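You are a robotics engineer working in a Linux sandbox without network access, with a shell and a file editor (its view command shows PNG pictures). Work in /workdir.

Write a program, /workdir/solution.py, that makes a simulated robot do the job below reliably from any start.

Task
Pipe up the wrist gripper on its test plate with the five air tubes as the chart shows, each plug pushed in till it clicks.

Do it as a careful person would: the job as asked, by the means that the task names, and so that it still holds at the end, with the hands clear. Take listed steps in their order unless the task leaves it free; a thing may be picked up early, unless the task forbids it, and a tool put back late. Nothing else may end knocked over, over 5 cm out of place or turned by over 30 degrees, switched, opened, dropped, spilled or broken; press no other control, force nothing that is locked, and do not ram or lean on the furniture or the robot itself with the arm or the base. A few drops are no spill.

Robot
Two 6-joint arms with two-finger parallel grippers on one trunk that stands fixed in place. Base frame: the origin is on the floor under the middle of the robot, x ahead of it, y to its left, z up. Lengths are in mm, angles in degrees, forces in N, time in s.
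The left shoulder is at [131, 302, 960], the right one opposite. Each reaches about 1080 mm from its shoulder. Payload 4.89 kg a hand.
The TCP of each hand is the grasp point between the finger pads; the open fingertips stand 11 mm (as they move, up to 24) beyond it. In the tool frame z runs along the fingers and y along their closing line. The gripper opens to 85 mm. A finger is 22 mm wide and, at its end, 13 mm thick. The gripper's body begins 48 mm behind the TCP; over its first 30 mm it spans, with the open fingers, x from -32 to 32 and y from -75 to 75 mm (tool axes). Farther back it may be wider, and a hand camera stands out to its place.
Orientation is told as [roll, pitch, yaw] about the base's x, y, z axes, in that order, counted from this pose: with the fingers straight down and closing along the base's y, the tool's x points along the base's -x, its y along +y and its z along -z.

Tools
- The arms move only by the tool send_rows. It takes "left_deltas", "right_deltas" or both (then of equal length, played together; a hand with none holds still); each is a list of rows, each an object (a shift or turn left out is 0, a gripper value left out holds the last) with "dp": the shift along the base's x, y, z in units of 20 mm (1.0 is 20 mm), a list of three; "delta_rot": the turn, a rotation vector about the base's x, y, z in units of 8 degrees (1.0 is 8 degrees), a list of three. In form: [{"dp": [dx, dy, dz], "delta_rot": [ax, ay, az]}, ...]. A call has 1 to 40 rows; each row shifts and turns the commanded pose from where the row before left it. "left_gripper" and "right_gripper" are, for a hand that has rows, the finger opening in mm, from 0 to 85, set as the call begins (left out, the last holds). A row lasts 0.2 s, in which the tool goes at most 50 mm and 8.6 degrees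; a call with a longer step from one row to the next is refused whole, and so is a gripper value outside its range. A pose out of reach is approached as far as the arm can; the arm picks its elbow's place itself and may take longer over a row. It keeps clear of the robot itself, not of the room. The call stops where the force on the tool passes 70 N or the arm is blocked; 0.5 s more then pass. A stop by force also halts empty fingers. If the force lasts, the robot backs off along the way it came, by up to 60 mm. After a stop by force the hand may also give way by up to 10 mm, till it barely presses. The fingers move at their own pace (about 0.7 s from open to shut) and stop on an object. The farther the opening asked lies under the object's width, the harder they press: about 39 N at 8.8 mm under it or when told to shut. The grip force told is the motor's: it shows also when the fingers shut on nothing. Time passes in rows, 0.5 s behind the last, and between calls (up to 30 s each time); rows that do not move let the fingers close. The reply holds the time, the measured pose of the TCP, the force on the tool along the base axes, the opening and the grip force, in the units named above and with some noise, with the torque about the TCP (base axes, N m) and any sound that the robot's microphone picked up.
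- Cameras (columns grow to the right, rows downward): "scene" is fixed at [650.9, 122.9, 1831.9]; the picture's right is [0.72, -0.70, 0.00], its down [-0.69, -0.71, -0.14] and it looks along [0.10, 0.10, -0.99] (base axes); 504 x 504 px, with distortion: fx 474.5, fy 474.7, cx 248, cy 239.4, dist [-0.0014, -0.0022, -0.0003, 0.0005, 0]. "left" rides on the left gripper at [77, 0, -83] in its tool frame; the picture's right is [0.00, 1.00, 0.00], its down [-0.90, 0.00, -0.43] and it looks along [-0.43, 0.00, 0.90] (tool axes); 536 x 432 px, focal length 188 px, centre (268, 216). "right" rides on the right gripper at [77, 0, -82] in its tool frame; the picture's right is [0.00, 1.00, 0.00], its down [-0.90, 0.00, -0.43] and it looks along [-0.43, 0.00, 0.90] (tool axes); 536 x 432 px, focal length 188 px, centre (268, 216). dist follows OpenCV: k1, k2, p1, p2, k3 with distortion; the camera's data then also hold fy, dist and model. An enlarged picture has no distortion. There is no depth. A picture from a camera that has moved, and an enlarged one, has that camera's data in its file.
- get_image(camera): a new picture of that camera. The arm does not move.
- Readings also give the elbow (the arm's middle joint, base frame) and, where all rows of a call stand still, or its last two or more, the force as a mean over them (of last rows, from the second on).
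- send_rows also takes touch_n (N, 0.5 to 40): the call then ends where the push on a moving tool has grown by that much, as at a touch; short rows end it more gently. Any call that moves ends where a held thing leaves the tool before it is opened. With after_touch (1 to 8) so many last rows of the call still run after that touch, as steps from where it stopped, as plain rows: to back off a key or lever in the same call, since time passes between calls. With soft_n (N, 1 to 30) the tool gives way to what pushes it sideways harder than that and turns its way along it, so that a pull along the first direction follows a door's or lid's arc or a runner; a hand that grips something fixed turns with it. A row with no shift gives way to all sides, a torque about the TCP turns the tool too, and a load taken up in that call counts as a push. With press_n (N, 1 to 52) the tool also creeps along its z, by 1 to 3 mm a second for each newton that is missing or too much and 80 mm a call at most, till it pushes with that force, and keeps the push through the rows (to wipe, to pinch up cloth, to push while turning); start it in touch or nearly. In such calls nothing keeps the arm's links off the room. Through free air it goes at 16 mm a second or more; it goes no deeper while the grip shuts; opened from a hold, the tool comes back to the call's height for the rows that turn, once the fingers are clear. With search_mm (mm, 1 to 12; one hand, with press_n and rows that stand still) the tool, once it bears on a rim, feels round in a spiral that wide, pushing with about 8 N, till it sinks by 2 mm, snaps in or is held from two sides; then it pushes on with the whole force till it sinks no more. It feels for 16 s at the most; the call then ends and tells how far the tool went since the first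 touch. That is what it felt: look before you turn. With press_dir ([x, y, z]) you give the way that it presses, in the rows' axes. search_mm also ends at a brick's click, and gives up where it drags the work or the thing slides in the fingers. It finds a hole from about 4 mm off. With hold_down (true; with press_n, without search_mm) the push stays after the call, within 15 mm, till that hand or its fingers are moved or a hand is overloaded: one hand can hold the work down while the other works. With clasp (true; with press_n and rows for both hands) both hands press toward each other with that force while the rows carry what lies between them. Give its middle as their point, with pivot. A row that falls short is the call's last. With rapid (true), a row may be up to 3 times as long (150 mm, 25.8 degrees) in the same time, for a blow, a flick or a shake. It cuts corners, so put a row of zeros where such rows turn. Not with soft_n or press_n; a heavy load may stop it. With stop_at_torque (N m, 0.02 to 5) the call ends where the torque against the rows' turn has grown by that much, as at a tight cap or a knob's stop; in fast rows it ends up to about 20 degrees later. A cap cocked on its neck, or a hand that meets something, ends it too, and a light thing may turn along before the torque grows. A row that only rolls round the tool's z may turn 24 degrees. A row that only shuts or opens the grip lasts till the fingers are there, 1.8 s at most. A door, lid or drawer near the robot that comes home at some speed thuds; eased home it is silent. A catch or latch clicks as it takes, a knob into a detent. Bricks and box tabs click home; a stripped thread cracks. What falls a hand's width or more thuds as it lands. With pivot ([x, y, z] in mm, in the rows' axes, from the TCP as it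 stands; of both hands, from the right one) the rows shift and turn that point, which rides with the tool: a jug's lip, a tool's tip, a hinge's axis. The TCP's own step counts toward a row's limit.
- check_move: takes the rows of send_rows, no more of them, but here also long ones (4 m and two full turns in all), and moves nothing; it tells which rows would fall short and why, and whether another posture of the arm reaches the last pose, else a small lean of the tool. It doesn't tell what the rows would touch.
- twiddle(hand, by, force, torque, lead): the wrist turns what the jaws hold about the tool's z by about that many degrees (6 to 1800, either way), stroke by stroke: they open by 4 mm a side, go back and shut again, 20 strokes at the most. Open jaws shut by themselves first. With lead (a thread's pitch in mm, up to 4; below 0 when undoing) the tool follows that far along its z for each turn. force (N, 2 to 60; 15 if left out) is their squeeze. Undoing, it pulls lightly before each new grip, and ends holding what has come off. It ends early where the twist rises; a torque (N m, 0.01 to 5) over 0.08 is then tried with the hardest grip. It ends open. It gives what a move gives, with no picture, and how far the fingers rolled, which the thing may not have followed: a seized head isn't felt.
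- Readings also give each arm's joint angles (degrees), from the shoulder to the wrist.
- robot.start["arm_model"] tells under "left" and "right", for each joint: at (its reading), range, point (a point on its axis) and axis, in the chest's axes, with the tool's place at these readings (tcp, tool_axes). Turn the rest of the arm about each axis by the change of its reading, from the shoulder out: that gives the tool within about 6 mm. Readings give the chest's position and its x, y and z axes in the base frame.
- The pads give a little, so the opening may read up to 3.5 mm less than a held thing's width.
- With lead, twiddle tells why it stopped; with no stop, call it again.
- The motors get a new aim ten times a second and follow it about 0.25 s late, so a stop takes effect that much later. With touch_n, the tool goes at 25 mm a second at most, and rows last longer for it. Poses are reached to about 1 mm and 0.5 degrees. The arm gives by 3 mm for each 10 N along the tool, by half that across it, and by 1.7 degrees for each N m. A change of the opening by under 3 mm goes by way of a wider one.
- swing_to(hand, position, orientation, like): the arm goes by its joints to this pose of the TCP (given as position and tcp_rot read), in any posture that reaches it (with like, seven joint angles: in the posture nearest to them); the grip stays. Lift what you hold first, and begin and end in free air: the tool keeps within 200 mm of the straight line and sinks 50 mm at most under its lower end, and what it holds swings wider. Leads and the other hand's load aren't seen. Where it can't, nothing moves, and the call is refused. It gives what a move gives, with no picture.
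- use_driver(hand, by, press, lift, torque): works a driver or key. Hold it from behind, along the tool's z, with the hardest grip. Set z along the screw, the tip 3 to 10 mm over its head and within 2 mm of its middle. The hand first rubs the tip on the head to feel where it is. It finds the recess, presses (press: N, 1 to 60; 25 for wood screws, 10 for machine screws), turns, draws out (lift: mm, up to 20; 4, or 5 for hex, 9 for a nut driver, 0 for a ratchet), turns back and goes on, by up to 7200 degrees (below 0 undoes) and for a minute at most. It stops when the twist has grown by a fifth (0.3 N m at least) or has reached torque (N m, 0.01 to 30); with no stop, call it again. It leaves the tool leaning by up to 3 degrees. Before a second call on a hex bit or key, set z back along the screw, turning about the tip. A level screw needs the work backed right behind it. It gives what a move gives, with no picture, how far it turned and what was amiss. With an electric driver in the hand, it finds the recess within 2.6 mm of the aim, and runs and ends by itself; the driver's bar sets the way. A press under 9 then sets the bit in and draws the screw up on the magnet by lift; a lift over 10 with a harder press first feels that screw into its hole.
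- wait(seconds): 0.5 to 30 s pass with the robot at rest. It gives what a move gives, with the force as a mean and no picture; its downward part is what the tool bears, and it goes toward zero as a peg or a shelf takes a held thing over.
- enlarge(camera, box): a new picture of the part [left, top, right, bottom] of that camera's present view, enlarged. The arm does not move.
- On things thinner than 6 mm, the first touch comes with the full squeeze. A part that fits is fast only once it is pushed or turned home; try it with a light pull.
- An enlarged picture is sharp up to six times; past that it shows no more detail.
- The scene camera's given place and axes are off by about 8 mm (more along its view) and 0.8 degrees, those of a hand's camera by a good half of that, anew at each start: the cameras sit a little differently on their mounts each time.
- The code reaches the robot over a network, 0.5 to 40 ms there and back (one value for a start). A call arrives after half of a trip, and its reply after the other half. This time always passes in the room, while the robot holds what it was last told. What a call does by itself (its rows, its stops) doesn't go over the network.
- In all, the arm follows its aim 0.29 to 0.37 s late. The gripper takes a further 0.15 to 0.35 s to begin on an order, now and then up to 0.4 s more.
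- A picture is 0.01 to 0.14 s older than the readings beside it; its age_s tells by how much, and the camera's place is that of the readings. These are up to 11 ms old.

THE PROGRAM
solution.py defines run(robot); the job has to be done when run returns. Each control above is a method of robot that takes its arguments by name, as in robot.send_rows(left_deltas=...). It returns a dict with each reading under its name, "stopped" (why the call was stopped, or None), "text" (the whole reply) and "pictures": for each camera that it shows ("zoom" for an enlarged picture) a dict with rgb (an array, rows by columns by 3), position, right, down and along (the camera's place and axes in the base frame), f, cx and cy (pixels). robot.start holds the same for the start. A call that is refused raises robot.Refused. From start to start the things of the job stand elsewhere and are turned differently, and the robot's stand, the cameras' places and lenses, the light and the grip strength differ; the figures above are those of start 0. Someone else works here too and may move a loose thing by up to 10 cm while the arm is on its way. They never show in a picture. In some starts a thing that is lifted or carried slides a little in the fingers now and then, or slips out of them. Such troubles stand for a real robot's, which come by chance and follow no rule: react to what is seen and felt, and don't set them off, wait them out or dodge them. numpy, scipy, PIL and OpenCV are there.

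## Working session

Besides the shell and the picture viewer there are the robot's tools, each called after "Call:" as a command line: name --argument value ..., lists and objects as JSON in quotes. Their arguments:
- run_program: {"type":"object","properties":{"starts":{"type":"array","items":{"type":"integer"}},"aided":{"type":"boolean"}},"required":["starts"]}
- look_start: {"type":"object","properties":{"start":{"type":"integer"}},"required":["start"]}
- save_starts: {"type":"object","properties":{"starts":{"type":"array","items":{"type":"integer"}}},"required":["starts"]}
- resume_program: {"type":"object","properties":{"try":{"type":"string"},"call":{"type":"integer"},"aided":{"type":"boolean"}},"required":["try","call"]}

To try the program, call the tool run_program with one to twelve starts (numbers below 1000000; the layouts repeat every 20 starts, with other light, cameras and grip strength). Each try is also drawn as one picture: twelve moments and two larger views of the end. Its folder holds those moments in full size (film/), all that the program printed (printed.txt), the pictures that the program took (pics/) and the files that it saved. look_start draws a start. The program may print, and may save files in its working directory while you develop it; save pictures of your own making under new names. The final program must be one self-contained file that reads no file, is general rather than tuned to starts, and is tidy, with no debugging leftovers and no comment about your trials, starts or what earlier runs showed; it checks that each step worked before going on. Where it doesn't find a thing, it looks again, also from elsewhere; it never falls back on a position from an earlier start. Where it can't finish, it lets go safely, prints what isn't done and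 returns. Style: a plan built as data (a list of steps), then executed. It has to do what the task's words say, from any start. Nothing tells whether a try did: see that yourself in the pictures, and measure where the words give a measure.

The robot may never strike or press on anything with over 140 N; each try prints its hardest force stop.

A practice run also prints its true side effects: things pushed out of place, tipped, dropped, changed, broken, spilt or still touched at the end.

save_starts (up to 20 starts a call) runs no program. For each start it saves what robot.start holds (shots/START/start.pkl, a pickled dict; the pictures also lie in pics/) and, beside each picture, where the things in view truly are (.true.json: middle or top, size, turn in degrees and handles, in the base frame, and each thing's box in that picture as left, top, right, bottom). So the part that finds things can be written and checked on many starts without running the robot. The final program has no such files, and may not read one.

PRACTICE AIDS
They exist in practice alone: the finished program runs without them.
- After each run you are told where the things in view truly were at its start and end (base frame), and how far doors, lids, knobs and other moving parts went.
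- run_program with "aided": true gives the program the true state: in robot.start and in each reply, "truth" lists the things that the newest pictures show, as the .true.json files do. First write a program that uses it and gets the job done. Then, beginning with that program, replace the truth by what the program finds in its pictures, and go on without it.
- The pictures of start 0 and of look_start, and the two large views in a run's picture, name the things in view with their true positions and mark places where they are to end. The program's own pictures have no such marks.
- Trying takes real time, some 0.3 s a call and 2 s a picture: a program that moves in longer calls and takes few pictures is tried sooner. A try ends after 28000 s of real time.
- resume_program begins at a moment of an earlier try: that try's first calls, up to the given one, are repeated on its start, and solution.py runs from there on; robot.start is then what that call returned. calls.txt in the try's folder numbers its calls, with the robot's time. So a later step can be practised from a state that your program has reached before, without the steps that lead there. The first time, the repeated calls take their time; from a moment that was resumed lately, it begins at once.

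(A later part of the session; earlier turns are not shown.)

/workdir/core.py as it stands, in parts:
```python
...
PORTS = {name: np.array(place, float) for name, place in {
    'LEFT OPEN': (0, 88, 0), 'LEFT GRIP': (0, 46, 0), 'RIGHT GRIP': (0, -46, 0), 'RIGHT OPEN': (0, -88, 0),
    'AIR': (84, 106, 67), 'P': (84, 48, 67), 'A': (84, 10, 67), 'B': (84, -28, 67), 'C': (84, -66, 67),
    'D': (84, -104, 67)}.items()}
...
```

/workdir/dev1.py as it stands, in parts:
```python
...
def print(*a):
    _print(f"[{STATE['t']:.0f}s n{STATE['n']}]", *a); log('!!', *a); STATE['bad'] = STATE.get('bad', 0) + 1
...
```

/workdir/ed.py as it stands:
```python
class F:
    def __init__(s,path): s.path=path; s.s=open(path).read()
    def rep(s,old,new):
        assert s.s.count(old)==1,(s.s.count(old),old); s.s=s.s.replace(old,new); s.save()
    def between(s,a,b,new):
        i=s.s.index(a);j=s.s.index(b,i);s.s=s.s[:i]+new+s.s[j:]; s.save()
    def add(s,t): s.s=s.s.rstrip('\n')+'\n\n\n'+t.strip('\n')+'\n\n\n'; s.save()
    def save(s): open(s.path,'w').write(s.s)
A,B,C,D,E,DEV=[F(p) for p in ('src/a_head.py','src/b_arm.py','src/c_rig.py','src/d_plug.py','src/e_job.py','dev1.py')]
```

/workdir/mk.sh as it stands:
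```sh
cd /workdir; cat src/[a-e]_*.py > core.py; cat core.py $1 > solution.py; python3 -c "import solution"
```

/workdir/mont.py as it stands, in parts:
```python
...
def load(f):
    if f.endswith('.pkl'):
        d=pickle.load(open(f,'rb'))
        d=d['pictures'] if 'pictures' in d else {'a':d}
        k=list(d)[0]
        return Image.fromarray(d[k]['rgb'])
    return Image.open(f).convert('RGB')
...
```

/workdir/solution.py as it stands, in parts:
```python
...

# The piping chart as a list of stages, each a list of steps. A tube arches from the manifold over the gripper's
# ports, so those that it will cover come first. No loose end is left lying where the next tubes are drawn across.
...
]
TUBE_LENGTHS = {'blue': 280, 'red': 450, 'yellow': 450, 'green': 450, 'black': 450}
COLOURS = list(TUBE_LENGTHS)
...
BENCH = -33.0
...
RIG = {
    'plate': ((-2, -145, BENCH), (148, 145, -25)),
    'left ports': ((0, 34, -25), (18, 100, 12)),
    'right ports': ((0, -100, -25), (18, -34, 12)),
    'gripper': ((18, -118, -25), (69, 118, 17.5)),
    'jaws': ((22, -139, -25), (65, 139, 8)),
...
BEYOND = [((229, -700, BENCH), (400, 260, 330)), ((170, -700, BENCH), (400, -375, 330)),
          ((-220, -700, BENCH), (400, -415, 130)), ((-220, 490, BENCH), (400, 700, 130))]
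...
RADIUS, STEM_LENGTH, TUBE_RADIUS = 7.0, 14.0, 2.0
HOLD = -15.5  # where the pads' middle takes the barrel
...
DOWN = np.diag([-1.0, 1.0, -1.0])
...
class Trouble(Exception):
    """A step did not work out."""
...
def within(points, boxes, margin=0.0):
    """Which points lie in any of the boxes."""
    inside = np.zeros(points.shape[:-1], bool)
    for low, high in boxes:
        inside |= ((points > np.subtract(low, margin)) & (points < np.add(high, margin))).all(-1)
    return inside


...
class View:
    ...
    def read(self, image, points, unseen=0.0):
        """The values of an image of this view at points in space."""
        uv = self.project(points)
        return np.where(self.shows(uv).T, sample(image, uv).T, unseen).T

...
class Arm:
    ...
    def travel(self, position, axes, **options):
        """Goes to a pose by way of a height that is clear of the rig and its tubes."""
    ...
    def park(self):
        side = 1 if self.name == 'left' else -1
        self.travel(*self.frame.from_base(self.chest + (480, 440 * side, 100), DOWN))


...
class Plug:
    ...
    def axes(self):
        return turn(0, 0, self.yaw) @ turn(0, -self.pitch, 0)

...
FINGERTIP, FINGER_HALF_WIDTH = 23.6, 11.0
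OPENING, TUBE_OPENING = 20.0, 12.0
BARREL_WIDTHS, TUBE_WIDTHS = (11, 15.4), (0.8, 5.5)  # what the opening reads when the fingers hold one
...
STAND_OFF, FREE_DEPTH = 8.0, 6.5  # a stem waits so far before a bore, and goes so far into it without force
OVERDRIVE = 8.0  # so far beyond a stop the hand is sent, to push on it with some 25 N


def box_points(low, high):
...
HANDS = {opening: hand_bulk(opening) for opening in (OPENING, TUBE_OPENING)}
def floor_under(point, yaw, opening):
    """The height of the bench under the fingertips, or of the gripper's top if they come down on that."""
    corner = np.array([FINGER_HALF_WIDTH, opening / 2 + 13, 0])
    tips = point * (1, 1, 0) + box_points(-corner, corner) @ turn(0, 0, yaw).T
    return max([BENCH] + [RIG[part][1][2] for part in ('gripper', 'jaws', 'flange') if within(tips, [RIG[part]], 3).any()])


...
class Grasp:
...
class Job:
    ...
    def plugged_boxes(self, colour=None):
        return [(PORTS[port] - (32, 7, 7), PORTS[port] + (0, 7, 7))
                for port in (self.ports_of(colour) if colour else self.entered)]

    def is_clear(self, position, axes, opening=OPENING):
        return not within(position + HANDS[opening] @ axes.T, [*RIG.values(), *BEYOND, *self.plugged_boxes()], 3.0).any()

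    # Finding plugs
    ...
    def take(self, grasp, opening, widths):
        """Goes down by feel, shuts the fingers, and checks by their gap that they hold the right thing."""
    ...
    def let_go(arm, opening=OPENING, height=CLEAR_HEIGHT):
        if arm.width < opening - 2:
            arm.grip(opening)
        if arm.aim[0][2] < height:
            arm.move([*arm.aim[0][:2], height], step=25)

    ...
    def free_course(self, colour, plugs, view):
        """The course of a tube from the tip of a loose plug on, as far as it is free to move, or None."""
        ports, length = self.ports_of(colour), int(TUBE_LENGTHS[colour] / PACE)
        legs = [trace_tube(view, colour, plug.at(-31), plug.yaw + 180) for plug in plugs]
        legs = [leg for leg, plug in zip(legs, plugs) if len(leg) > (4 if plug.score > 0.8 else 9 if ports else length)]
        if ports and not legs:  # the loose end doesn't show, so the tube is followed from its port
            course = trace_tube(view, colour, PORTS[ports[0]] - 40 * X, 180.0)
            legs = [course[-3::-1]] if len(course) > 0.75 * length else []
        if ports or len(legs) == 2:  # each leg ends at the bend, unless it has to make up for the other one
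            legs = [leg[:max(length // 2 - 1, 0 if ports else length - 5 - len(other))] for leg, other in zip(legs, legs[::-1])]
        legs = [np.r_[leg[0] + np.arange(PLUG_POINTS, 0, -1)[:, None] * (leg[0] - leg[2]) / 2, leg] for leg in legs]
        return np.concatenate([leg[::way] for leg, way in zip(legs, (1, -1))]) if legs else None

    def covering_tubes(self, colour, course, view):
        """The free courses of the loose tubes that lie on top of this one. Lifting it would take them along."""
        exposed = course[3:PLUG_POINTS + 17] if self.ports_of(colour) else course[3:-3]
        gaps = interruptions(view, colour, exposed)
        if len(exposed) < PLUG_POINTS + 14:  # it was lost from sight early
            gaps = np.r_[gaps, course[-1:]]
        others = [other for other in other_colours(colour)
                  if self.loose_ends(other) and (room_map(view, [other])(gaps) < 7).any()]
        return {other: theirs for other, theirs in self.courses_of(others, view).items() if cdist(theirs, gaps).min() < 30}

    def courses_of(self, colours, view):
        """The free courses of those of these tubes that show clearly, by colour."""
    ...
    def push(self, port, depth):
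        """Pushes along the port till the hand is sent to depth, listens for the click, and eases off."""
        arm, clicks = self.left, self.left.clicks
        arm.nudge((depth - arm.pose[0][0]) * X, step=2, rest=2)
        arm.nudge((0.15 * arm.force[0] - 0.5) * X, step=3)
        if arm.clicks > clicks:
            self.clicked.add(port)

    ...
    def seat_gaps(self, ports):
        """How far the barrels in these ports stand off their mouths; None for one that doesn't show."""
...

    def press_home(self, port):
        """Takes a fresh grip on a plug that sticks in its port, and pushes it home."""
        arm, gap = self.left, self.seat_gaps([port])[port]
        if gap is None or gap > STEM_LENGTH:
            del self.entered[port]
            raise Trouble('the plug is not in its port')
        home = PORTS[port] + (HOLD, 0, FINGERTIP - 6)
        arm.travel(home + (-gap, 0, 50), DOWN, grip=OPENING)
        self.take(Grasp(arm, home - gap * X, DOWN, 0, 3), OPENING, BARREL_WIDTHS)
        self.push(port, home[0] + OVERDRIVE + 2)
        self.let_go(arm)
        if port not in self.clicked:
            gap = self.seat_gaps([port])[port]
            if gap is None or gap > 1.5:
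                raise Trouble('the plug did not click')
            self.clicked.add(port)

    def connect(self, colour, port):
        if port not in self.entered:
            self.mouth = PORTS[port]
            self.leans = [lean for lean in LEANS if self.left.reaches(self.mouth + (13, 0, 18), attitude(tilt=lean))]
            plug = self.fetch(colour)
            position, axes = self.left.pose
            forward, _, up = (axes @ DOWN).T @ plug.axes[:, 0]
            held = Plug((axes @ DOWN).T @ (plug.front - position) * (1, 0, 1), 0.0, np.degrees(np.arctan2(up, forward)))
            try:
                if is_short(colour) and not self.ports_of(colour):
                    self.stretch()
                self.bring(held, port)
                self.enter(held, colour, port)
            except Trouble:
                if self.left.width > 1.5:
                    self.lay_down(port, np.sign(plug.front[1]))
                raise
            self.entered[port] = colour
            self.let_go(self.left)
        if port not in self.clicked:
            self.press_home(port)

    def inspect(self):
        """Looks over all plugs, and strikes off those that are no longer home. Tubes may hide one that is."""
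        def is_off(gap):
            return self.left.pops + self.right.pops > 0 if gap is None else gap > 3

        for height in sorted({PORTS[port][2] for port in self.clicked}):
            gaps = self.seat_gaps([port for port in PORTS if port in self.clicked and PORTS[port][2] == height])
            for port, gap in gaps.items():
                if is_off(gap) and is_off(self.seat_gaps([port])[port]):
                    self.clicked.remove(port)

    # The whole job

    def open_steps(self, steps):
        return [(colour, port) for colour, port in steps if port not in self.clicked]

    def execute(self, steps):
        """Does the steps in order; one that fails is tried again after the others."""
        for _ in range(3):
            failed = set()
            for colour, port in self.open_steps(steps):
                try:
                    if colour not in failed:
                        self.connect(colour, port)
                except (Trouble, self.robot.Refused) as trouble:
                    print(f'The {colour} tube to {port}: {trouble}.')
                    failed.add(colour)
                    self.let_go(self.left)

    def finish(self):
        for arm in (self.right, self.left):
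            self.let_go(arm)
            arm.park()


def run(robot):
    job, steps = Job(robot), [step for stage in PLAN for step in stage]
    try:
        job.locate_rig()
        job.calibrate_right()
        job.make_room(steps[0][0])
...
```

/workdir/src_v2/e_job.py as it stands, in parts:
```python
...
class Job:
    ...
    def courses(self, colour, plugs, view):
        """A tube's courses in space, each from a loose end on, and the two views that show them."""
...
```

```bash
cd /workdir && grep -h "gaps" runs/037*/log.txt runs/032*/log.txt runs/034*/log.txt | cut -c1-150 | awk '{$1="";print}' | head -80; cat fin.py; ls runs/037_start183
```

```text
 gaps {'LEFT OPEN': None, 'LEFT GRIP': -0.0, 'RIGHT GRIP': 0.2, 'RIGHT OPEN': 0.5}
 gaps {'AIR': -0.6, 'P': -1.0, 'A': 0.2, 'B': 0.7, 'C': 0.5, 'D': -0.2}
 gaps {'LEFT OPEN': 0.1, 'LEFT GRIP': 0.9, 'RIGHT GRIP': 0.4, 'RIGHT OPEN': 0.4}
 gaps {'AIR': -1.0, 'P': -1.3, 'A': -0.1, 'B': 0.1, 'C': 0.0, 'D': None}
 gaps {'LEFT OPEN': None, 'LEFT GRIP': 0.3, 'RIGHT GRIP': 0.3, 'RIGHT OPEN': 0.4}
 gaps {'AIR': -0.1, 'P': 0.1, 'A': 0.5, 'B': 0.7, 'C': 0.3, 'D': None}
 gaps {'LEFT OPEN': -0.6, 'LEFT GRIP': 0.2, 'RIGHT GRIP': -0.1, 'RIGHT OPEN': 0.1}
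 gaps {'AIR': -0.5, 'P': -0.5, 'A': 0.1, 'B': 0.5, 'C': 0.1, 'D': -0.4}
 gaps {'LEFT OPEN': 0.6, 'LEFT GRIP': 1.1, 'RIGHT GRIP': 0.0, 'RIGHT OPEN': 0.4}
 gaps {'AIR': -0.4, 'P': -0.2, 'A': 0.2, 'B': 0.6, 'C': 0.3, 'D': None}
 gaps {'LEFT OPEN': -0.1, 'LEFT GRIP': 0.1, 'RIGHT GRIP': -0.4, 'RIGHT OPEN': -0.1}
 gaps {'AIR': -0.4, 'P': -0.6, 'A': 0.1, 'B': 0.5, 'C': 0.2, 'D': -0.1}
 gaps {'LEFT OPEN': 0.9, 'LEFT GRIP': 0.2, 'RIGHT GRIP': 0.2, 'RIGHT OPEN': 0.2}
 gaps {'AIR': -0.6, 'P': -0.5, 'A': 0.1, 'B': 0.3, 'C': -0.2, 'D': None}
 gaps {'LEFT OPEN': None, 'LEFT GRIP': -0.0, 'RIGHT GRIP': -0.1, 'RIGHT OPEN': 0.2}
 gaps {'AIR': -0.7, 'P': -1.2, 'A': 0.2, 'B': 1.0, 'C': 0.2, 'D': None}
 gaps {'LEFT OPEN': 0.2, 'LEFT GRIP': 0.7, 'RIGHT GRIP': -0.0, 'RIGHT OPEN': 0.5}
 gaps {'AIR': -0.5, 'P': -0.6, 'A': 0.0, 'B': 0.5, 'C': -0.0, 'D': -0.2}
 gaps {'LEFT OPEN': 0.8, 'LEFT GRIP': -0.1, 'RIGHT GRIP': 0.0, 'RIGHT OPEN': -0.2}
 gaps {'AIR': -0.9, 'P': -1.1, 'A': -0.2, 'B': 0.3, 'C': -0.6, 'D': None}
 gaps {'LEFT OPEN': None, 'LEFT GRIP': -0.1, 'RIGHT GRIP': 0.2, 'RIGHT OPEN': 0.3}
 gaps {'AIR': -0.1, 'P': -0.6, 'A': 0.3, 'B': 0.8, 'C': 0.2, 'D': None}
 gaps {'LEFT OPEN': None, 'LEFT GRIP': -0.3, 'RIGHT GRIP': 0.1, 'RIGHT OPEN': 0.2}
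 gaps {'AIR': -1.0, 'P': -1.3, 'A': 0.0, 'B': 0.6, 'C': 0.1, 'D': None}
 gaps {'LEFT OPEN': -0.3, 'LEFT GRIP': -0.4, 'RIGHT GRIP': -0.3, 'RIGHT OPEN': -0.2}
 gaps {'AIR': -0.6, 'P': -0.8, 'A': -0.0, 'B': 0.3, 'C': -0.2, 'D': -0.5}
 gaps {'LEFT OPEN': 1.1, 'LEFT GRIP': -0.2, 'RIGHT GRIP': -0.0, 'RIGHT OPEN': 0.7}
 gaps {'AIR': -0.8, 'P': -0.9, 'A': -0.3, 'B': 0.2, 'C': -0.1, 'D': None}
 gaps {'LEFT OPEN': -0.7, 'LEFT GRIP': 2.6, 'RIGHT GRIP': -0.1, 'RIGHT OPEN': 0.3}
 gaps {'AIR': -1.2, 'P': -1.1, 'A': -0.4, 'B': 0.2, 'C': -0.2, 'D': None}
 gaps {'LEFT OPEN': 0.0, 'LEFT GRIP': 0.1, 'RIGHT GRIP': 0.0, 'RIGHT OPEN': 0.3}
 gaps {'AIR': -0.3, 'P': -0.2, 'A': 0.4, 'B': 0.8, 'C': 0.5, 'D': None}
 gaps {'LEFT OPEN': -0.1, 'LEFT GRIP': 0.3, 'RIGHT GRIP': 0.1, 'RIGHT OPEN': 0.3}
 gaps {'AIR': -0.6, 'P': -0.7, 'A': 0.4, 'B': 1.0, 'C': 0.5, 'D': None}
 gaps {'LEFT OPEN': -0.5, 'LEFT GRIP': -0.6, 'RIGHT GRIP': -0.4, 'RIGHT OPEN': -0.2}
 gaps {'AIR': -0.7, 'P': -1.0, 'A': 0.0, 'B': 0.7, 'C': -0.2, 'D': None}
 gaps {'LEFT OPEN': None, 'LEFT GRIP': -0.1, 'RIGHT GRIP': 0.1, 'RIGHT OPEN': 0.5}
 gaps {'AIR': -0.5, 'P': -0.6, 'A': -0.1, 'B': 0.5, 'C': -0.0, 'D': None}
 gaps {'LEFT OPEN': -0.1, 'LEFT GRIP': 0.2, 'RIGHT GRIP': 0.2, 'RIGHT OPEN': 0.4}
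 gaps {'AIR': -0.8, 'P': -0.8, 'A': -0.1, 'B': 0.2, 'C': 0.1, 'D': -0.3}
 gaps {'LEFT OPEN': -0.2, 'LEFT GRIP': -0.4, 'RIGHT GRIP': -0.2, 'RIGHT OPEN': -0.2}
 gaps {'AIR': -0.7, 'P': -1.0, 'A': -0.4, 'B': 0.2, 'C': -0.2, 'D': None}
 gaps {'LEFT OPEN': -0.2, 'LEFT GRIP': -0.1, 'RIGHT GRIP': -0.0, 'RIGHT OPEN': 0.3}
 gaps {'AIR': -1.1, 'P': -1.8, 'A': -0.3, 'B': 0.3, 'C': -0.0, 'D': None}
 gaps {'LEFT OPEN': 0.1, 'LEFT GRIP': -0.1, 'RIGHT GRIP': -0.1, 'RIGHT OPEN': 0.1}
 gaps {'AIR': -0.5, 'P': -0.5, 'A': -0.1, 'B': 0.2, 'C': -0.0, 'D': -0.5}
 gaps {'LEFT OPEN': -0.4, 'LEFT GRIP': 0.0, 'RIGHT GRIP': -0.1, 'RIGHT OPEN': -0.1}
 gaps {'AIR': -0.5, 'P': -0.6, 'A': 0.1, 'B': 0.6, 'C': 0.1, 'D': -0.4}
 gaps {'LEFT OPEN': 0.1, 'LEFT GRIP': 1.0, 'RIGHT GRIP': -0.0, 'RIGHT OPEN': -0.1}
 gaps {'AIR': -0.8, 'P': -1.4, 'A': -0.1, 'B': 0.5, 'C': 0.1, 'D': -0.2}
 gaps {'LEFT OPEN': None, 'LEFT GRIP': 0.4, 'RIGHT GRIP': 0.1, 'RIGHT OPEN': 0.2}
 gaps {'AIR': -0.7, 'P': -0.5, 'A': 0.4, 'B': 0.8, 'C': 0.2, 'D': 0.1}
 gaps {'RIGHT OPEN': 5.5}
 gaps {'RIGHT OPEN': 1.2}
 gaps {'P': 3.9}
 gaps {'LEFT OPEN': -0.3, 'LEFT GRIP': -0.1, 'RIGHT GRIP': -0.3, 'RIGHT OPEN': 1.0}
 gaps {'AIR': None, 'P': -1.1, 'A': -0.3, 'B': 0.2, 'C': -0.5, 'D': None}
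 gaps {'AIR': None}
 gaps {'D': -0.6}
 gaps {'AIR': None}
 gaps {'LEFT OPEN': -0.3, 'LEFT GRIP': 0.1, 'RIGHT GRIP': -0.4, 'RIGHT OPEN': 0.5}
 gaps {'AIR': -0.6, 'P': -0.5, 'A': -0.0, 'B': 0.4, 'C': -0.3, 'D': None}
 gaps {'D': -0.3}
 gaps {'LEFT OPEN': 5.6}
 gaps {'LEFT OPEN': 3.9}
 gaps {'LEFT OPEN': 3.6}
 gaps {'LEFT OPEN': 0.4, 'LEFT GRIP': None, 'RIGHT GRIP': 2.5, 'RIGHT OPEN': 0.3}
 gaps {'LEFT GRIP': None}
 gaps {'AIR': -0.7, 'P': -0.8, 'A': -0.1, 'B': 0.4, 'C': -0.3, 'D': None}
 gaps {'D': -0.4}
 gaps {'LEFT GRIP': None}
 gaps {'LEFT OPEN': 0.3, 'LEFT GRIP': 1.4, 'RIGHT GRIP': 1.9, 'RIGHT OPEN': -0.2}
 gaps {'AIR': -0.9, 'P': -1.0, 'A': 0.1, 'B': 0.3, 'C': 0.6, 'D': None}
 gaps {'D': -0.7}
 gaps {'A': 6.9}
 gaps {'A': 5.6}
 gaps {'A': 5.7}
 gaps {'LEFT OPEN': None, 'LEFT GRIP': 0.2, 'RIGHT GRIP': 0.8, 'RIGHT OPEN': 0.7}
 gaps {'AIR': -0.2, 'P': -0.9, 'A': 0.7, 'B': 0.8, 'C': 0.8, 'D': None}
 gaps {'C': None}
from dv import *
ims=[]
for r in sys.argv[1:]:
  for d in sorted(glob.glob(f'runs/{r}_*')):
    fs=[f for f in sorted(glob.glob(d+'/*_seat.pkl')) if len(load(f)['ports'])>4]
    if not fs: continue
    x=load(fs[-1]);v=V(x['views'][0])
    im=cv2.resize(np.ascontiguousarray(v.rgb.astype(np.uint8)[::1,::1]),(320,258),interpolation=cv2.INTER_AREA);im=np.ascontiguousarray(im[::-1,::-1]);cv2.putText(im,d[5:],(2,12),0,0.4,(255,0,255));ims.append(im)
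mont(ims,'v/a.png',5,1,rot=False)
001_over.pkl
002_course.pkl
003_tube.pkl
004_over.pkl
005_over.pkl
006_close.pkl
007_held.pkl
008_over.pkl
009_course.pkl
010_tube.pkl
011_over.pkl
012_close.pkl
013_held.pkl
014_over.pkl
015_over.pkl
016_close.pkl
017_over.pkl
018_over.pkl
019_course.pkl
020_tube.pkl
021_over.pkl
022_over.pkl
023_course.pkl
024_tube.pkl
025_over.pkl
026_over.pkl
027_close.pkl
028_held.pkl
029_over.pkl
030_close.pkl
031_over.pkl
032_course.pkl
033_tube.pkl
034_over.pkl
035_close.pkl
036_held.pkl
037_over.pkl
038_close.pkl
039_held.pkl
040_over.pkl
041_over.pkl
042_course.pkl
043_tube.pkl
044_over.pkl
045_close.pkl
046_held.pkl
047_held.pkl
048_over.pkl
049_close.pkl
050_held.pkl
051_over.pkl
052_over.pkl
053_close.pkl
054_held.pkl
055_over.pkl
056_close.pkl
057_held.pkl
058_over.pkl
059_close.pkl
060_held.pkl
061_seat.pkl
062_seat.pkl
calib.pkl
calls.txt
film
film.png
log.txt
pics
printed.txt
solution.py
wide2.pkl
```

```bash
cd /workdir && grep "gaps {'LEFT OPEN'.*'LEFT GRIP'" runs/03[2-7]*/log.txt | python3 -c "
import sys,re
for l in sys.stdin:
    d=eval(l[l.index('{'):]); 
    if any(v is not None and v>1.3 for v in d.values()): print(l.strip())
"; python3 - <<'E'
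import glob,pickle,numpy as np,sys
sys.path.insert(0,'/workdir')
from core import PORTS
for d in sorted(glob.glob('/workdir/runs/03[67]_*')):
    fs=sorted(glob.glob(d+'/*_seat.pkl'))
    if not fs: continue
    x=pickle.load(open(fs[-1],'rb'))
    out=[]
    for port,c in x['entered'].items():
        ps=x['truth'][c]
        if not ps: out.append((port,None));continue
        mids=[p['front']-8*np.array([np.cos(np.radians(p['yaw'])),np.sin(np.radians(p['yaw'])),0]) for p in ps]
        m=min(mids,key=lambda m:np.linalg.norm(m-PORTS[port]))
        out.append((port,round(float(PORTS[port][0]-m[0]-8),1)))
    print(d[-12:],' '.join(f'{p}:{g}' for p,g in out))
E
```

```text
runs/032_start121/log.txt:   52 gaps {'LEFT OPEN': -0.7, 'LEFT GRIP': 2.6, 'RIGHT GRIP': -0.1, 'RIGHT OPEN': 0.3}
runs/034_start146/log.txt:   117 gaps {'LEFT OPEN': 0.4, 'LEFT GRIP': None, 'RIGHT GRIP': 2.5, 'RIGHT OPEN': 0.3}
runs/034_start146/log.txt:   280 gaps {'LEFT OPEN': 0.3, 'LEFT GRIP': 1.4, 'RIGHT GRIP': 1.9, 'RIGHT OPEN': -0.2}
runs/035_start144/log.txt:   66 gaps {'LEFT OPEN': -0.1, 'LEFT GRIP': 2.7, 'RIGHT GRIP': 0.3, 'RIGHT OPEN': 0.2}
037_start183 RIGHT OPEN:-0.5 RIGHT GRIP:-0.3 B:-0.3 LEFT GRIP:-0.1 C:-0.4 LEFT OPEN:0.1 D:-0.5 A:-0.2 AIR:0.1 P:-0.1
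037_start186 RIGHT OPEN:-0.1 RIGHT GRIP:-0.1 B:-0.1 LEFT GRIP:-0.1 C:-0.1 LEFT OPEN:-0.1 D:-0.1 A:-0.1 AIR:-0.1 P:-0.1
037_start187 RIGHT OPEN:0.2 RIGHT GRIP:0.1 B:0.1 LEFT GRIP:-0.1 C:0.2 LEFT OPEN:-0.2 D:0.2 A:-0.0 AIR:-0.3 P:-0.1
037_start188 RIGHT OPEN:-0.3 RIGHT GRIP:-0.2 B:-0.2 LEFT GRIP:-0.1 C:-0.2 LEFT OPEN:-0.1 D:-0.3 A:-0.2 AIR:-0.1 P:-0.1
037_start189 RIGHT OPEN:0.1 RIGHT GRIP:0.0 B:-0.0 LEFT GRIP:-0.3 C:0.1 LEFT OPEN:-0.4 D:0.2 A:-0.2 AIR:-0.5 P:-0.3
037_start190 RIGHT OPEN:-0.2 B:-0.2 RIGHT GRIP:-0.2 LEFT GRIP:-0.2 C:-0.2 LEFT OPEN:-0.2 D:-0.2 A:-0.2 AIR:-0.2 P:-0.2
037_start191 RIGHT OPEN:0.3 RIGHT GRIP:0.1 B:0.1 LEFT GRIP:-0.2 C:0.2 LEFT OPEN:-0.3 D:0.4 A:-0.1 AIR:-0.4 P:-0.2
037_start194 RIGHT OPEN:-0.3 RIGHT GRIP:-0.3 B:-0.4 LEFT GRIP:-0.5 C:-0.3 LEFT OPEN:-0.5 D:-0.2 A:-0.4 AIR:-0.6 P:-0.5
037_start196 RIGHT OPEN:-0.0 RIGHT GRIP:-0.1 B:-0.1 LEFT GRIP:-0.2 C:-0.0 LEFT OPEN:-0.3 D:0.0 A:-0.2 AIR:-0.3 P:-0.2
037_start197 RIGHT OPEN:-0.6 RIGHT GRIP:-0.4 B:-0.4 LEFT GRIP:-0.1 C:-0.5 LEFT OPEN:0.0 D:-0.6 A:-0.2 AIR:0.1 P:-0.1
037_start198 RIGHT OPEN:-0.1 RIGHT GRIP:-0.1 B:-0.1 LEFT GRIP:-0.2 C:-0.1 LEFT OPEN:-0.2 D:-0.1 A:-0.1 AIR:-0.2 P:-0.2
```

```bash
cd /workdir && ls runs/032_start121 | tail -12; python3 - <<'E'
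import glob,pickle,numpy as np,sys
sys.path.insert(0,'/workdir')
from core import PORTS
for d in ['032_start121','034_start146','035_start144']:
    for f in sorted(glob.glob('/workdir/runs/'+d+'/*.pkl')):
        try: x=pickle.load(open(f,'rb'))
        except Exception as e: continue
        if not isinstance(x,dict) or 'entered' not in x: continue
        out=[]
        for port,c in x['entered'].items():
            ps=x['truth'][c]
            if not ps: continue
            mids=[p['front']-8*np.array([np.cos(np.radians(p['yaw'])),np.sin(np.radians(p['yaw'])),0]) for p in ps]
            m=min(mids,key=lambda m:np.linalg.norm(m-PORTS[port]))
            g=round(float(PORTS[port][0]-m[0]-8),1)
            if g>0.9 and np.linalg.norm(m-PORTS[port])<20: out.append((port,g))
        if out: print(f[14:],x['colour'],' '.join(f'{p}:{g}' for p,g in out))
E
```

```text
049_over.pkl
050_close.pkl
051_held.pkl
052_seat.pkl
053_seat.pkl
calib.pkl
calls.txt
film.png
log.txt
printed.txt
solution.py
wide0.pkl
032_start121/034_over.pkl green LEFT GRIP:2.6
032_start121/035_close.pkl green LEFT GRIP:2.6
032_start121/036_held.pkl green LEFT GRIP:2.6
032_start121/037_over.pkl black LEFT GRIP:2.6
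032_start121/038_course.pkl black LEFT GRIP:2.6
032_start121/039_tube.pkl black LEFT GRIP:2.6
032_start121/040_over.pkl black LEFT GRIP:2.6
032_start121/041_close.pkl black LEFT GRIP:2.6
032_start121/042_held.pkl black LEFT GRIP:2.6
032_start121/043_over.pkl black LEFT GRIP:2.6
032_start121/044_close.pkl black LEFT GRIP:2.6
032_start121/045_held.pkl black LEFT GRIP:2.6
032_start121/046_over.pkl blue LEFT GRIP:2.6
032_start121/047_close.pkl blue LEFT GRIP:2.6
032_start121/048_held.pkl blue LEFT GRIP:2.6
032_start121/049_over.pkl blue LEFT GRIP:2.6
032_start121/050_close.pkl blue LEFT GRIP:2.6
032_start121/051_held.pkl blue LEFT GRIP:2.6
032_start121/052_seat.pkl  LEFT GRIP:2.6
032_start121/053_seat.pkl  LEFT GRIP:2.6
034_start146/028_seat.pkl  LEFT OPEN:5.9
034_start146/029_seat.pkl  LEFT OPEN:3.9
034_start146/030_seat.pkl  LEFT OPEN:3.9
034_start146/069_over.pkl red LEFT GRIP:2.9
034_start146/070_over.pkl red LEFT GRIP:2.9
034_start146/071_over.pkl red LEFT GRIP:2.9
034_start146/072_over.pkl red LEFT GRIP:2.9
034_start146/073_over.pkl red LEFT GRIP:2.9
034_start146/074_tube.pkl red LEFT GRIP:2.9
034_start146/075_tube.pkl red LEFT GRIP:2.9
034_start146/076_tube.pkl red LEFT GRIP:2.9
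034_start146/077_tube.pkl red LEFT GRIP:2.9
034_start146/078_tube.pkl red LEFT GRIP:2.9
034_start146/079_tube.pkl red LEFT GRIP:2.9
034_start146/080_tube.pkl red LEFT GRIP:2.9
034_start146/081_tube.pkl red LEFT GRIP:2.9
034_start146/082_tube.pkl red LEFT GRIP:2.9
034_start146/083_tube.pkl red LEFT GRIP:2.9
034_start146/084_tube.pkl red LEFT GRIP:2.9
034_start146/085_tube.pkl red LEFT GRIP:2.9
034_start146/086_tube.pkl red LEFT GRIP:2.9
034_start146/087_tube.pkl red LEFT GRIP:2.9
034_start146/088_tube.pkl red LEFT GRIP:2.9
034_start146/089_tube.pkl red LEFT GRIP:2.9
034_start146/090_tube.pkl red LEFT GRIP:2.9
034_start146/091_tube.pkl red LEFT GRIP:2.9
034_start146/092_tube.pkl red LEFT GRIP:2.9
034_start146/093_tube.pkl red LEFT GRIP:2.9
034_start146/094_tube.pkl red LEFT GRIP:2.9
034_start146/095_tube.pkl red LEFT GRIP:2.9
034_start146/096_tube.pkl red LEFT GRIP:2.9
034_start146/097_tube.pkl red LEFT GRIP:2.9
034_start146/098_tube.pkl red LEFT GRIP:2.9
034_start146/099_tube.pkl red LEFT GRIP:2.9
034_start146/100_tube.pkl red LEFT GRIP:2.9
034_start146/101_tube.pkl red LEFT GRIP:2.9
034_start146/102_over.pkl red LEFT GRIP:2.9
034_start146/104_tube.pkl red LEFT GRIP:2.9
034_start146/105_over.pkl red RIGHT GRIP:2.9
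034_start146/107_held.pkl red RIGHT GRIP:2.9
034_start146/108_held.pkl red RIGHT GRIP:2.9
034_start146/109_over.pkl blue RIGHT GRIP:2.9
034_start146/111_over.pkl blue RIGHT GRIP:2.9
034_start146/113_held.pkl blue RIGHT GRIP:2.9
034_start146/114_over.pkl blue RIGHT GRIP:2.9
034_start146/116_held.pkl blue RIGHT GRIP:2.9
034_start146/117_seat.pkl  RIGHT GRIP:2.9
034_start146/118_seat.pkl  RIGHT GRIP:2.9
034_start146/119_seat.pkl  RIGHT GRIP:2.9
034_start146/120_seat.pkl  RIGHT GRIP:2.9
034_start146/121_seat.pkl  RIGHT GRIP:2.9
034_start146/122_over.pkl green RIGHT GRIP:2.9
034_start146/123_over.pkl green RIGHT GRIP:2.9
034_start146/125_over.pkl green RIGHT GRIP:2.9
034_start146/126_over.pkl green RIGHT GRIP:2.9
034_start146/127_tube.pkl green RIGHT GRIP:2.9
034_start146/128_tube.pkl green RIGHT GRIP:2.9
034_start146/129_tube.pkl green RIGHT GRIP:2.9
034_start146/130_tube.pkl green RIGHT GRIP:2.9
034_start146/131_tube.pkl green RIGHT GRIP:2.9
034_start146/132_tube.pkl green RIGHT GRIP:2.9
034_start146/133_tube.pkl green RIGHT GRIP:2.9
034_start146/134_tube.pkl green RIGHT GRIP:2.9
034_start146/135_tube.pkl green RIGHT GRIP:2.9
034_start146/136_tube.pkl green RIGHT GRIP:2.9
034_start146/137_tube.pkl green RIGHT GRIP:2.9
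034_start146/138_tube.pkl green RIGHT GRIP:2.9
034_start146/139_tube.pkl green RIGHT GRIP:2.9
034_start146/140_tube.pkl green RIGHT GRIP:2.9
034_start146/141_tube.pkl green RIGHT GRIP:2.9
034_start146/142_tube.pkl green RIGHT GRIP:2.9
034_start146/143_tube.pkl green RIGHT GRIP:2.9
034_start146/144_tube.pkl green RIGHT GRIP:2.9
034_start146/145_tube.pkl green RIGHT GRIP:2.9
034_start146/146_tube.pkl green RIGHT GRIP:2.9
034_start146/147_tube.pkl green RIGHT GRIP:2.9
034_start146/148_tube.pkl green RIGHT GRIP:2.9
034_start146/149_tube.pkl green RIGHT GRIP:2.9
034_start146/150_tube.pkl green RIGHT GRIP:2.9
034_start146/151_tube.pkl green RIGHT GRIP:2.9
034_start146/152_tube.pkl green RIGHT GRIP:2.9
034_start146/153_tube.pkl green RIGHT GRIP:2.9
034_start146/154_tube.pkl green RIGHT GRIP:2.9
034_start146/155_tube.pkl green RIGHT GRIP:2.9
034_start146/156_tube.pkl green RIGHT GRIP:2.9
034_start146/157_tube.pkl green RIGHT GRIP:2.9
034_start146/158_tube.pkl green RIGHT GRIP:2.9
034_start146/159_tube.pkl green RIGHT GRIP:2.9
034_start146/160_tube.pkl green RIGHT GRIP:2.9
034_start146/161_tube.pkl green RIGHT GRIP:2.9
034_start146/162_tube.pkl green RIGHT GRIP:2.9
034_start146/163_tube.pkl green RIGHT GRIP:2.9
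034_start146/164_tube.pkl green RIGHT GRIP:2.9
034_start146/165_tube.pkl green RIGHT GRIP:2.9
034_start146/166_tube.pkl green RIGHT GRIP:2.9
034_start146/167_tube.pkl green RIGHT GRIP:2.9
034_start146/168_tube.pkl green RIGHT GRIP:2.9
034_start146/169_tube.pkl green RIGHT GRIP:2.9
034_start146/170_tube.pkl green RIGHT GRIP:2.9
034_start146/171_tube.pkl green RIGHT GRIP:2.9
034_start146/172_over.pkl green RIGHT GRIP:2.9
034_start146/174_tube.pkl green RIGHT GRIP:2.9
034_start146/175_over.pkl green RIGHT GRIP:2.9
034_start146/176_over.pkl green RIGHT GRIP:2.9
034_start146/177_over.pkl green RIGHT GRIP:2.9
034_start146/178_tube.pkl green RIGHT GRIP:2.9
034_start146/179_tube.pkl green RIGHT GRIP:2.9
034_start146/180_tube.pkl green RIGHT GRIP:2.9
034_start146/181_tube.pkl green RIGHT GRIP:2.9
034_start146/182_tube.pkl green RIGHT GRIP:2.9
034_start146/183_tube.pkl green RIGHT GRIP:2.9
034_start146/184_tube.pkl green RIGHT GRIP:2.9
034_start146/185_tube.pkl green RIGHT GRIP:2.9
034_start146/186_tube.pkl green RIGHT GRIP:2.9
034_start146/187_tube.pkl green RIGHT GRIP:2.9
034_start146/188_tube.pkl green RIGHT GRIP:2.9
034_start146/189_tube.pkl green RIGHT GRIP:2.9
034_start146/190_tube.pkl green RIGHT GRIP:2.9
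034_start146/191_tube.pkl green RIGHT GRIP:2.9
034_start146/192_tube.pkl green RIGHT GRIP:2.9
034_start146/193_tube.pkl green RIGHT GRIP:2.9
034_start146/194_tube.pkl green RIGHT GRIP:2.9
034_start146/195_tube.pkl green RIGHT GRIP:2.9
034_start146/196_tube.pkl green RIGHT GRIP:2.9
034_start146/197_tube.pkl green RIGHT GRIP:2.9
034_start146/198_tube.pkl green RIGHT GRIP:2.9
034_start146/199_tube.pkl green RIGHT GRIP:2.9
034_start146/200_tube.pkl green RIGHT GRIP:2.9
034_start146/201_tube.pkl green RIGHT GRIP:2.9
034_start146/202_tube.pkl green RIGHT GRIP:2.9
034_start146/203_tube.pkl green RIGHT GRIP:2.9
034_start146/204_tube.pkl green RIGHT GRIP:2.9
034_start146/205_tube.pkl green RIGHT GRIP:2.9
034_start146/206_tube.pkl green RIGHT GRIP:2.9
034_start146/207_tube.pkl green RIGHT GRIP:2.9
034_start146/208_tube.pkl green RIGHT GRIP:2.9
034_start146/209_tube.pkl green RIGHT GRIP:2.9
034_start146/210_tube.pkl green RIGHT GRIP:2.9
034_start146/211_tube.pkl green RIGHT GRIP:2.9
034_start146/212_tube.pkl green RIGHT GRIP:2.9
034_start146/213_tube.pkl green RIGHT GRIP:2.9
034_start146/214_tube.pkl green RIGHT GRIP:2.9
034_start146/215_tube.pkl green RIGHT GRIP:2.9
034_start146/216_tube.pkl green RIGHT GRIP:2.9
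034_start146/217_tube.pkl green RIGHT GRIP:2.9
034_start146/218_tube.pkl green RIGHT GRIP:2.9
034_start146/219_tube.pkl green RIGHT GRIP:2.9
034_start146/220_tube.pkl green RIGHT GRIP:2.9
034_start146/221_tube.pkl green RIGHT GRIP:2.9
034_start146/222_tube.pkl green RIGHT GRIP:2.9
034_start146/223_over.pkl green RIGHT GRIP:2.9
034_start146/225_over.pkl green RIGHT GRIP:2.9
034_start146/226_over.pkl green RIGHT GRIP:2.9
034_start146/227_over.pkl green RIGHT GRIP:2.9
034_start146/228_tube.pkl green RIGHT GRIP:2.9
034_start146/229_tube.pkl green RIGHT GRIP:2.9
034_start146/230_tube.pkl green RIGHT GRIP:2.9
034_start146/231_tube.pkl green RIGHT GRIP:2.9
034_start146/232_tube.pkl green RIGHT GRIP:2.9
034_start146/233_tube.pkl green RIGHT GRIP:2.9
034_start146/234_tube.pkl green RIGHT GRIP:2.9
034_start146/235_tube.pkl green RIGHT GRIP:2.9
034_start146/236_tube.pkl green RIGHT GRIP:2.9
034_start146/237_tube.pkl green RIGHT GRIP:2.9
034_start146/238_tube.pkl green RIGHT GRIP:2.9
034_start146/239_tube.pkl green RIGHT GRIP:2.9
034_start146/240_tube.pkl green RIGHT GRIP:2.9
034_start146/241_tube.pkl green RIGHT GRIP:2.9
034_start146/242_tube.pkl green RIGHT GRIP:2.9
034_start146/243_tube.pkl green RIGHT GRIP:2.9
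034_start146/244_tube.pkl green RIGHT GRIP:2.9
034_start146/245_tube.pkl green RIGHT GRIP:2.9
034_start146/246_tube.pkl green RIGHT GRIP:2.9
034_start146/247_tube.pkl green RIGHT GRIP:2.9
034_start146/248_tube.pkl green RIGHT GRIP:2.9
034_start146/249_tube.pkl green RIGHT GRIP:2.9
034_start146/250_tube.pkl green RIGHT GRIP:2.9
034_start146/251_tube.pkl green RIGHT GRIP:2.9
034_start146/252_tube.pkl green RIGHT GRIP:2.9
034_start146/253_tube.pkl green RIGHT GRIP:2.9
034_start146/254_tube.pkl green RIGHT GRIP:2.9
034_start146/255_tube.pkl green RIGHT GRIP:2.9
034_start146/256_tube.pkl green RIGHT GRIP:2.9
034_start146/257_tube.pkl green RIGHT GRIP:2.9
034_start146/258_tube.pkl green RIGHT GRIP:2.9
034_start146/259_tube.pkl green RIGHT GRIP:2.9
034_start146/260_tube.pkl green RIGHT GRIP:2.9
034_start146/261_tube.pkl green RIGHT GRIP:2.9
034_start146/262_tube.pkl green RIGHT GRIP:2.9
034_start146/263_tube.pkl green RIGHT GRIP:2.9
034_start146/264_tube.pkl green RIGHT GRIP:2.9
034_start146/265_tube.pkl green RIGHT GRIP:2.9
034_start146/266_tube.pkl green RIGHT GRIP:2.9
034_start146/267_tube.pkl green RIGHT GRIP:2.9
034_start146/268_tube.pkl green RIGHT GRIP:2.9
034_start146/269_tube.pkl green RIGHT GRIP:2.9
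034_start146/270_tube.pkl green RIGHT GRIP:2.9
034_start146/271_tube.pkl green RIGHT GRIP:2.9
034_start146/272_tube.pkl green RIGHT GRIP:2.9
034_start146/273_over.pkl green RIGHT GRIP:2.9
034_start146/275_tube.pkl green RIGHT GRIP:2.9
034_start146/276_over.pkl green RIGHT GRIP:2.9
034_start146/277_over.pkl green RIGHT GRIP:2.9
034_start146/279_held.pkl green RIGHT GRIP:2.9
034_start146/280_seat.pkl  RIGHT GRIP:2.9
034_start146/281_seat.pkl  RIGHT GRIP:2.9
034_start146/282_seat.pkl  RIGHT GRIP:2.9
```

```bash
cd /workdir && sed -n '/^green LEFT GRIP/,/^green C/p' runs/032_start121/log.txt | tail -8 | cut -c1-200; echo; sed -n '/^green LEFT GRIP/,/^green C/p' runs/035_start144/log.txt | tail -8 | cut -c1-200; echo;  sed -n '/^green LEFT GRIP/,/^green C/p' runs/032_start122/log.txt | tail -4 | cut -c1-200; python3 - <<'E'
import glob,pickle,numpy as np,sys
sys.path.insert(0,'/workdir')
from core import PORTS
for d in sorted(glob.glob('/workdir/runs/03[2-7]_*')):
    seen={}
    for f in sorted(glob.glob(d+'/*_over.pkl')+glob.glob(d+'/*_seat.pkl')):
        try: x=pickle.load(open(f,'rb'))
        except Exception as e: continue
        for port,c in x['entered'].items():
            ps=x['truth'][c]
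            if not ps: continue
            mids=[p['front']-8*np.array([np.cos(np.radians(p['yaw'])),np.sin(np.radians(p['yaw'])),0]) for p in ps]
            m=min(mids,key=lambda m:np.linalg.norm(m-PORTS[port]))
            g=round(float(PORTS[port][0]-m[0]-8),1)
            if np.linalg.norm(m-PORTS[port])<20:
                s=seen.setdefault(port,[])
                if not s or abs(s[-1][1]-g)>0.5: s.append((int(f.split('/')[-1][:3]),g))
    o={p:s for p,s in seen.items() if max(g for _,g in s)>0.9}
    if o: print(d[-12:],o)
E
```

```text
      take right lean 0 at [ -42.6 -255.1   -8.9] err [-0.1  0.2  0.5] w 2.5 slack 1.5
   31 over (-53,-232,-26,y-30,s1.16) (-32,-192,-26,y-30,s1.08) | true (-32,-191,-26,y-31) (-54,-231,-26,y-31)
   32 close (-32.2,-191.0,-26.0) y-31 p0.0 | true (-32.1,-191.0,-25.9) y-31 p0.0 crowd 0.019
      take left lean 0 at [ -45.6 -183.1   -8.5] err [0.2 0.5 0.1] w 13.9 slack 4.8
   33 held (15.5,-0.0,-17.6) y0 p-0.1 | est (15.7,0.2,-16.9) y-0 p-1.1 0.93 | true (16.6,0.0,-17.1) y0 p-0.1 w 13.9
      push by 7.8 to [-26.4  46.1  17.3] F [-2.5  1.   0.3] clicks 4
      push by 11.3 to [-15.1  45.9  16.6] F [-26.    3.7   4.6] clicks 5
green C t 402.6 call 248

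      take left lean 0 at [ -76.6 -161.3   -8.9] err [0.6 0.7 0.3] w 2.9 slack 1.5
   34 over (18,-243,-26,y-30,s1.15) (43,-197,-26,y-15,s1.03) | true (38,-197,-26,y-22) (15,-240,-26,y-29)
   35 close (37.8,-197.1,-26.0) y-22 p0.0 | true (38.1,-196.8,-26.2) y-22 p0.0 crowd 0.000
      take left lean 0 at [  23.4 -191.2   -8.5] err [-0.   0.4 -0.2] w 13.9 slack 4.8
   36 held (15.7,-0.0,-17.3) y0 p0.1 | est (15.0,0.4,-16.6) y-0 p-1.2 0.95 | true (15.8,0.5,-17.3) y0 p0.2 w 13.9
      push by 10.8 to [-23.2  45.6  17.5] F [-3.1 -1.4  1.5] clicks 3
      push by 7.9 to [-15.3  45.6  17.7] F [-29.3  -0.2   4.2] clicks 4
green C t 472.2 call 307

   32 held (14.7,0.0,-24.0) y0 p-14.9 | est (15.4,0.1,-24.4) y0 p-15.2 0.83 | true (15.8,0.5,-23.7) y0 p-14.9 w 14.0
      push by 7.4 to [-30.4  46.   19.2] F [-3.6  2.6 -0.6] clicks 4
      push by 13.1 to [-17.3  46.1  21.1] F [-18.    4.5   5.9] clicks 5
green C t 433.6 call 283
032_start121 {'LEFT GRIP': [(34, 2.6)]}
034_start144 {'RIGHT OPEN': [(4, 5.9), (5, 1.9)], 'P': [(146, 4.8), (147, -0.2)]}
034_start146 {'RIGHT GRIP': [(12, -0.1), (105, 2.9)], 'LEFT GRIP': [(19, -0.1), (69, 2.9), (280, -0.1)], 'LEFT OPEN': [(28, 5.9), (29, 3.9), (31, -0.1)]}
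034_start147 {'A': [(94, 6.9), (95, 5.8), (97, -0.2)]}
034_start148 {'LEFT OPEN': [(74, 0.2), (116, 1.3), (194, 2.2)]}
034_start156 {'AIR': [(51, 4.0), (52, -0.0), (98, 1.0), (164, 2.0)]}
035_start154 {'RIGHT OPEN': [(8, -0.0), (52, 1.0)]}
037_start193 {'AIR': [(54, -0.2), (65, 0.8), (80, 1.8)]}
```

```bash
cd /workdir && for r in 030 031 032 033 034 035 036 037; do echo $r runs $(ls -d runs/${r}_* 2>/dev/null | wc -l) left-tool $(cat runs/${r}_*/log.txt 2>/dev/null | grep -c "held thing left") slipped $(cat runs/${r}_*/log.txt 2>/dev/null| grep -c "slipped out") drops $(cat runs/${r}_*/log.txt 2>/dev/null| grep -c DROP) slid $(cat runs/${r}_*/log.txt 2>/dev/null| grep -c "too far"); done; cat runs/03[27]*/log.txt | grep '^!!' | sed 's/[0-9.]* mm//; s/\(red\|blue\|green\|yellow\|black\)/C/; s/tube to [A-Z ]*:/:/' | sort | uniq -c | sort -rn
```

```text
030 runs 4 left-tool 0 slipped 0 drops 0 slid 0
031 runs 3 left-tool 0 slipped 0 drops 0 slid 0
032 runs 12 left-tool 1 slipped 0 drops 0 slid 1
033 runs 12 left-tool 0 slipped 14 drops 14 slid 0
034 runs 12 left-tool 1 slipped 24 drops 24 slid 2
035 runs 12 left-tool 0 slipped 23 drops 23 slid 0
036 runs 12 left-tool 0 slipped 0 drops 0 slid 1
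037 runs 12 left-tool 2 slipped 25 drops 24 slid 0
     25 !! The C : the plug slipped out of the fingers.
      4 !! Taking the C tube: the fingers met something on the way down.
      3 !! Taking the C tube: the hand does not get at the plug.
      3 !! Taking the C tube: the fingers shut to .
      1 !! The C : the plug has turned too far in the fingers.
      1 !! Taking the C tube: the tube is no longer there.
      1 !! C P no blue plug could be taken
```

```bash
cd /workdir && cat > p11.py <<'EOF'
from ed import *
A.between("# The piping chart as a list of stages", "TUBE_LENGTHS = ", '''# The piping chart, in stages of connections (tube, port). A tube arches from the manifold over the gripper's ports,
# so those that it will cover come first. No loose end is left lying where the next tubes are drawn across.
STAGES = [
    [('yellow', 'RIGHT OPEN'), ('red', 'RIGHT GRIP'), ('yellow', 'B')],
    [('green', 'LEFT GRIP'), ('green', 'C')],
    [('black', 'LEFT OPEN'), ('black', 'D')],
    [('red', 'A')],
    [('blue', 'AIR'), ('blue', 'P')],
]
CONNECTIONS = [connection for stage in STAGES for connection in stage]

# Each step names a method of Job and gives its arguments.
PLAN = [
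    ('locate_rig',),
    ('calibrate_right',),
    ('make_room', CONNECTIONS[0][0]),
    *[('plug_in', stage) for stage in STAGES],
    ('make_good', CONNECTIONS),
]

''')
E.rep("""    return max([BENCH] + [RIG[part][1][2] for part in ('gripper', 'jaws', 'flange') if within(tips, [RIG[part]], 3).any()])
""", """    parts = [RIG[name] for name in ('gripper', 'jaws', 'flange')]
    return max([BENCH] + [high[2] for low, high in parts if within(tips, [(low, high)], 3).any()])
""")
E.rep("""        return not within(position + HANDS[opening] @ axes.T, [*RIG.values(), *BEYOND, *self.plugged_boxes()], 3.0).any()
""", """        obstacles = [*RIG.values(), *BEYOND, *self.plugged_boxes()]
        return not within(position + HANDS[opening] @ axes.T, obstacles, 3.0).any()
""")
E.rep("""            legs = [leg[:max(length // 2 - 1, 0 if ports else length - 5 - len(other))] for leg, other in zip(legs, legs[::-1])]
""", """            legs = [leg[:max(length // 2 - 1, 0 if ports else length - 5 - len(other))]
                    for leg, other in zip(legs, legs[::-1])]
""")
E.rep("""        return {other: theirs for other, theirs in self.courses_of(others, view).items() if cdist(theirs, gaps).min() < 30}
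""", """        courses = self.courses_of(others, view)
        return {other: theirs for other, theirs in courses.items() if cdist(theirs, gaps).min() < 30}
""")
E.rep("""OVERDRIVE = 8.0  # so far beyond a stop the hand is sent, to push on it with some 25 N
""", """OVERDRIVE = 8.0  # so far beyond a stop the hand is sent, to push on it with some 25 N
SEATED, LATCHED = 1.8, 3.5  # the gap up to which a plug is right home, and up to which its catch still holds it
""")
E.between("    def press_home(self, port):", "    def connect(", '''    def press(self, port, gap):
        """Takes a fresh grip on a plug that stands off its port's mouth by gap, and pushes it home."""
        arm, home = self.left, PORTS[port] + (HOLD, 0, FINGERTIP - 6)
        arm.travel(home + (-gap, 0, 50), DOWN, grip=OPENING)
        self.take(Grasp(arm, home - gap * X, DOWN, 0, 3), OPENING, BARREL_WIDTHS)
        self.push(port, home[0] + OVERDRIVE + 2)
        self.let_go(arm)

    def press_home(self, port):
        """Finishes a plug that sticks in its port without having clicked."""
        gap = self.seat_gaps([port])[port]
        if gap is None or gap > STEM_LENGTH:
            del self.entered[port]
            raise Trouble('the plug is not in its port')
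        self.press(port, gap)
        if port not in self.clicked:
            gap = self.seat_gaps([port])[port]
            if gap is None or gap > SEATED:
                raise Trouble('the plug did not click')
            self.clicked.add(port)

''')
E.rep("""            except Trouble:
                if self.left.width > 1.5:""", """            except Exception:
                if self.left.width > 1.5:""")
i = E.s.index("    def inspect(self):")
E.s = E.s[:i] + '''    def inspect(self):
        """Looks over all plugs, strikes off those that have come loose, and gives the gaps of those that a tug has
        drawn back in their catches. Tubes may hide a plug; it is then suspect only if one was heard to pop out."""
        def is_off(gap, limit):
            return self.left.pops + self.right.pops > 0 if gap is None else gap > limit

        drawn_back = {}
        for height in sorted({PORTS[port][2] for port in self.clicked}):
            gaps = self.seat_gaps([port for port in PORTS if port in self.clicked and PORTS[port][2] == height])
            for port in [port for port, gap in gaps.items() if is_off(gap, SEATED)]:
                gap = self.seat_gaps([port])[port]
                if is_off(gap, LATCHED):
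                    self.clicked.remove(port)
                elif is_off(gap, SEATED):
                    drawn_back[port] = gap
        return drawn_back

    # The whole job

    def missing(self, connections):
        return [(colour, port) for colour, port in connections if port not in self.clicked]

    def attempt(self, what, action, *arguments):
        """Tells whether an action worked out. If not, it says why and gets the hand clear."""
        try:
            action(*arguments)
        except Exception as trouble:
            print(f'{what}: {trouble}.')
            self.let_go(self.left)
            return False
        return True

    def plug_in(self, connections):
        """Makes the connections in order; one that fails is tried again after the others."""
        for _ in range(3):
            failed = set()
            for colour, port in self.missing(connections):
                if colour not in failed and not self.attempt(f'The {colour} tube to {port}', self.connect, colour, port):
                    failed.add(colour)

    def make_good(self, connections):
        """Checks the finished work, and puts right what is amiss."""
        drawn_back = self.inspect()
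        for _ in range(2):
            if drawn_back or self.missing(connections):
                for port, gap in drawn_back.items():
                    self.attempt(f'Pushing the plug in {port} home again', self.press, port, gap)
                self.plug_in(connections)
                drawn_back = self.inspect()

    def withdraw(self):
        for arm in (self.right, self.left):
            self.let_go(arm)
            arm.park()


def run(robot):
    job = Job(robot)
    for name, *arguments in PLAN:
        if not job.attempt(f'Stopping at {name}', getattr(job, name), *arguments):
            break
    job.withdraw()
    for colour, port in job.missing(CONNECTIONS):
        print(f'Not done: the {colour} tube to {port}.')
'''
E.save()
E.rep("""            for colour, port in self.missing(connections):
                if colour not in failed and not self.attempt(f'The {colour} tube to {port}', self.connect, colour, port):
                    failed.add(colour)
""", """            for colour, port in self.missing(connections):
                what = f'The {colour} tube to {port}'
                if colour not in failed and not self.attempt(what, self.connect, colour, port):
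                    failed.add(colour)
""")
EOF
python3 p11.py && sh mk.sh && awk 'length>120{print FILENAME": "FNR": "length}' solution.py; python3 - <<'E'
import re
L=open('/workdir/solution.py').read().split('\n')
for i,l in enumerate(L):
    if re.match(r'(class |def |@dataclass)',l) and not L[i-1].startswith('@'):
        if not(L[i-1]=='' and L[i-2]=='' and L[i-3]!=''): print('blank',i+1,l)
    if l!=l.rstrip(): print('trail',i+1)
    if i>2 and l=='' and L[i-1]=='' and L[i-2]=='': print('3 blanks',i)
    if l and not l[0].isspace() and not re.match(r'(class |def |@)',l) and i>2 and L[i-1]=='' and L[i-2]!='' and L[i-2][0].isspace(): print('after block',i+1,l[:50])
E
```

```text
(no output)
```

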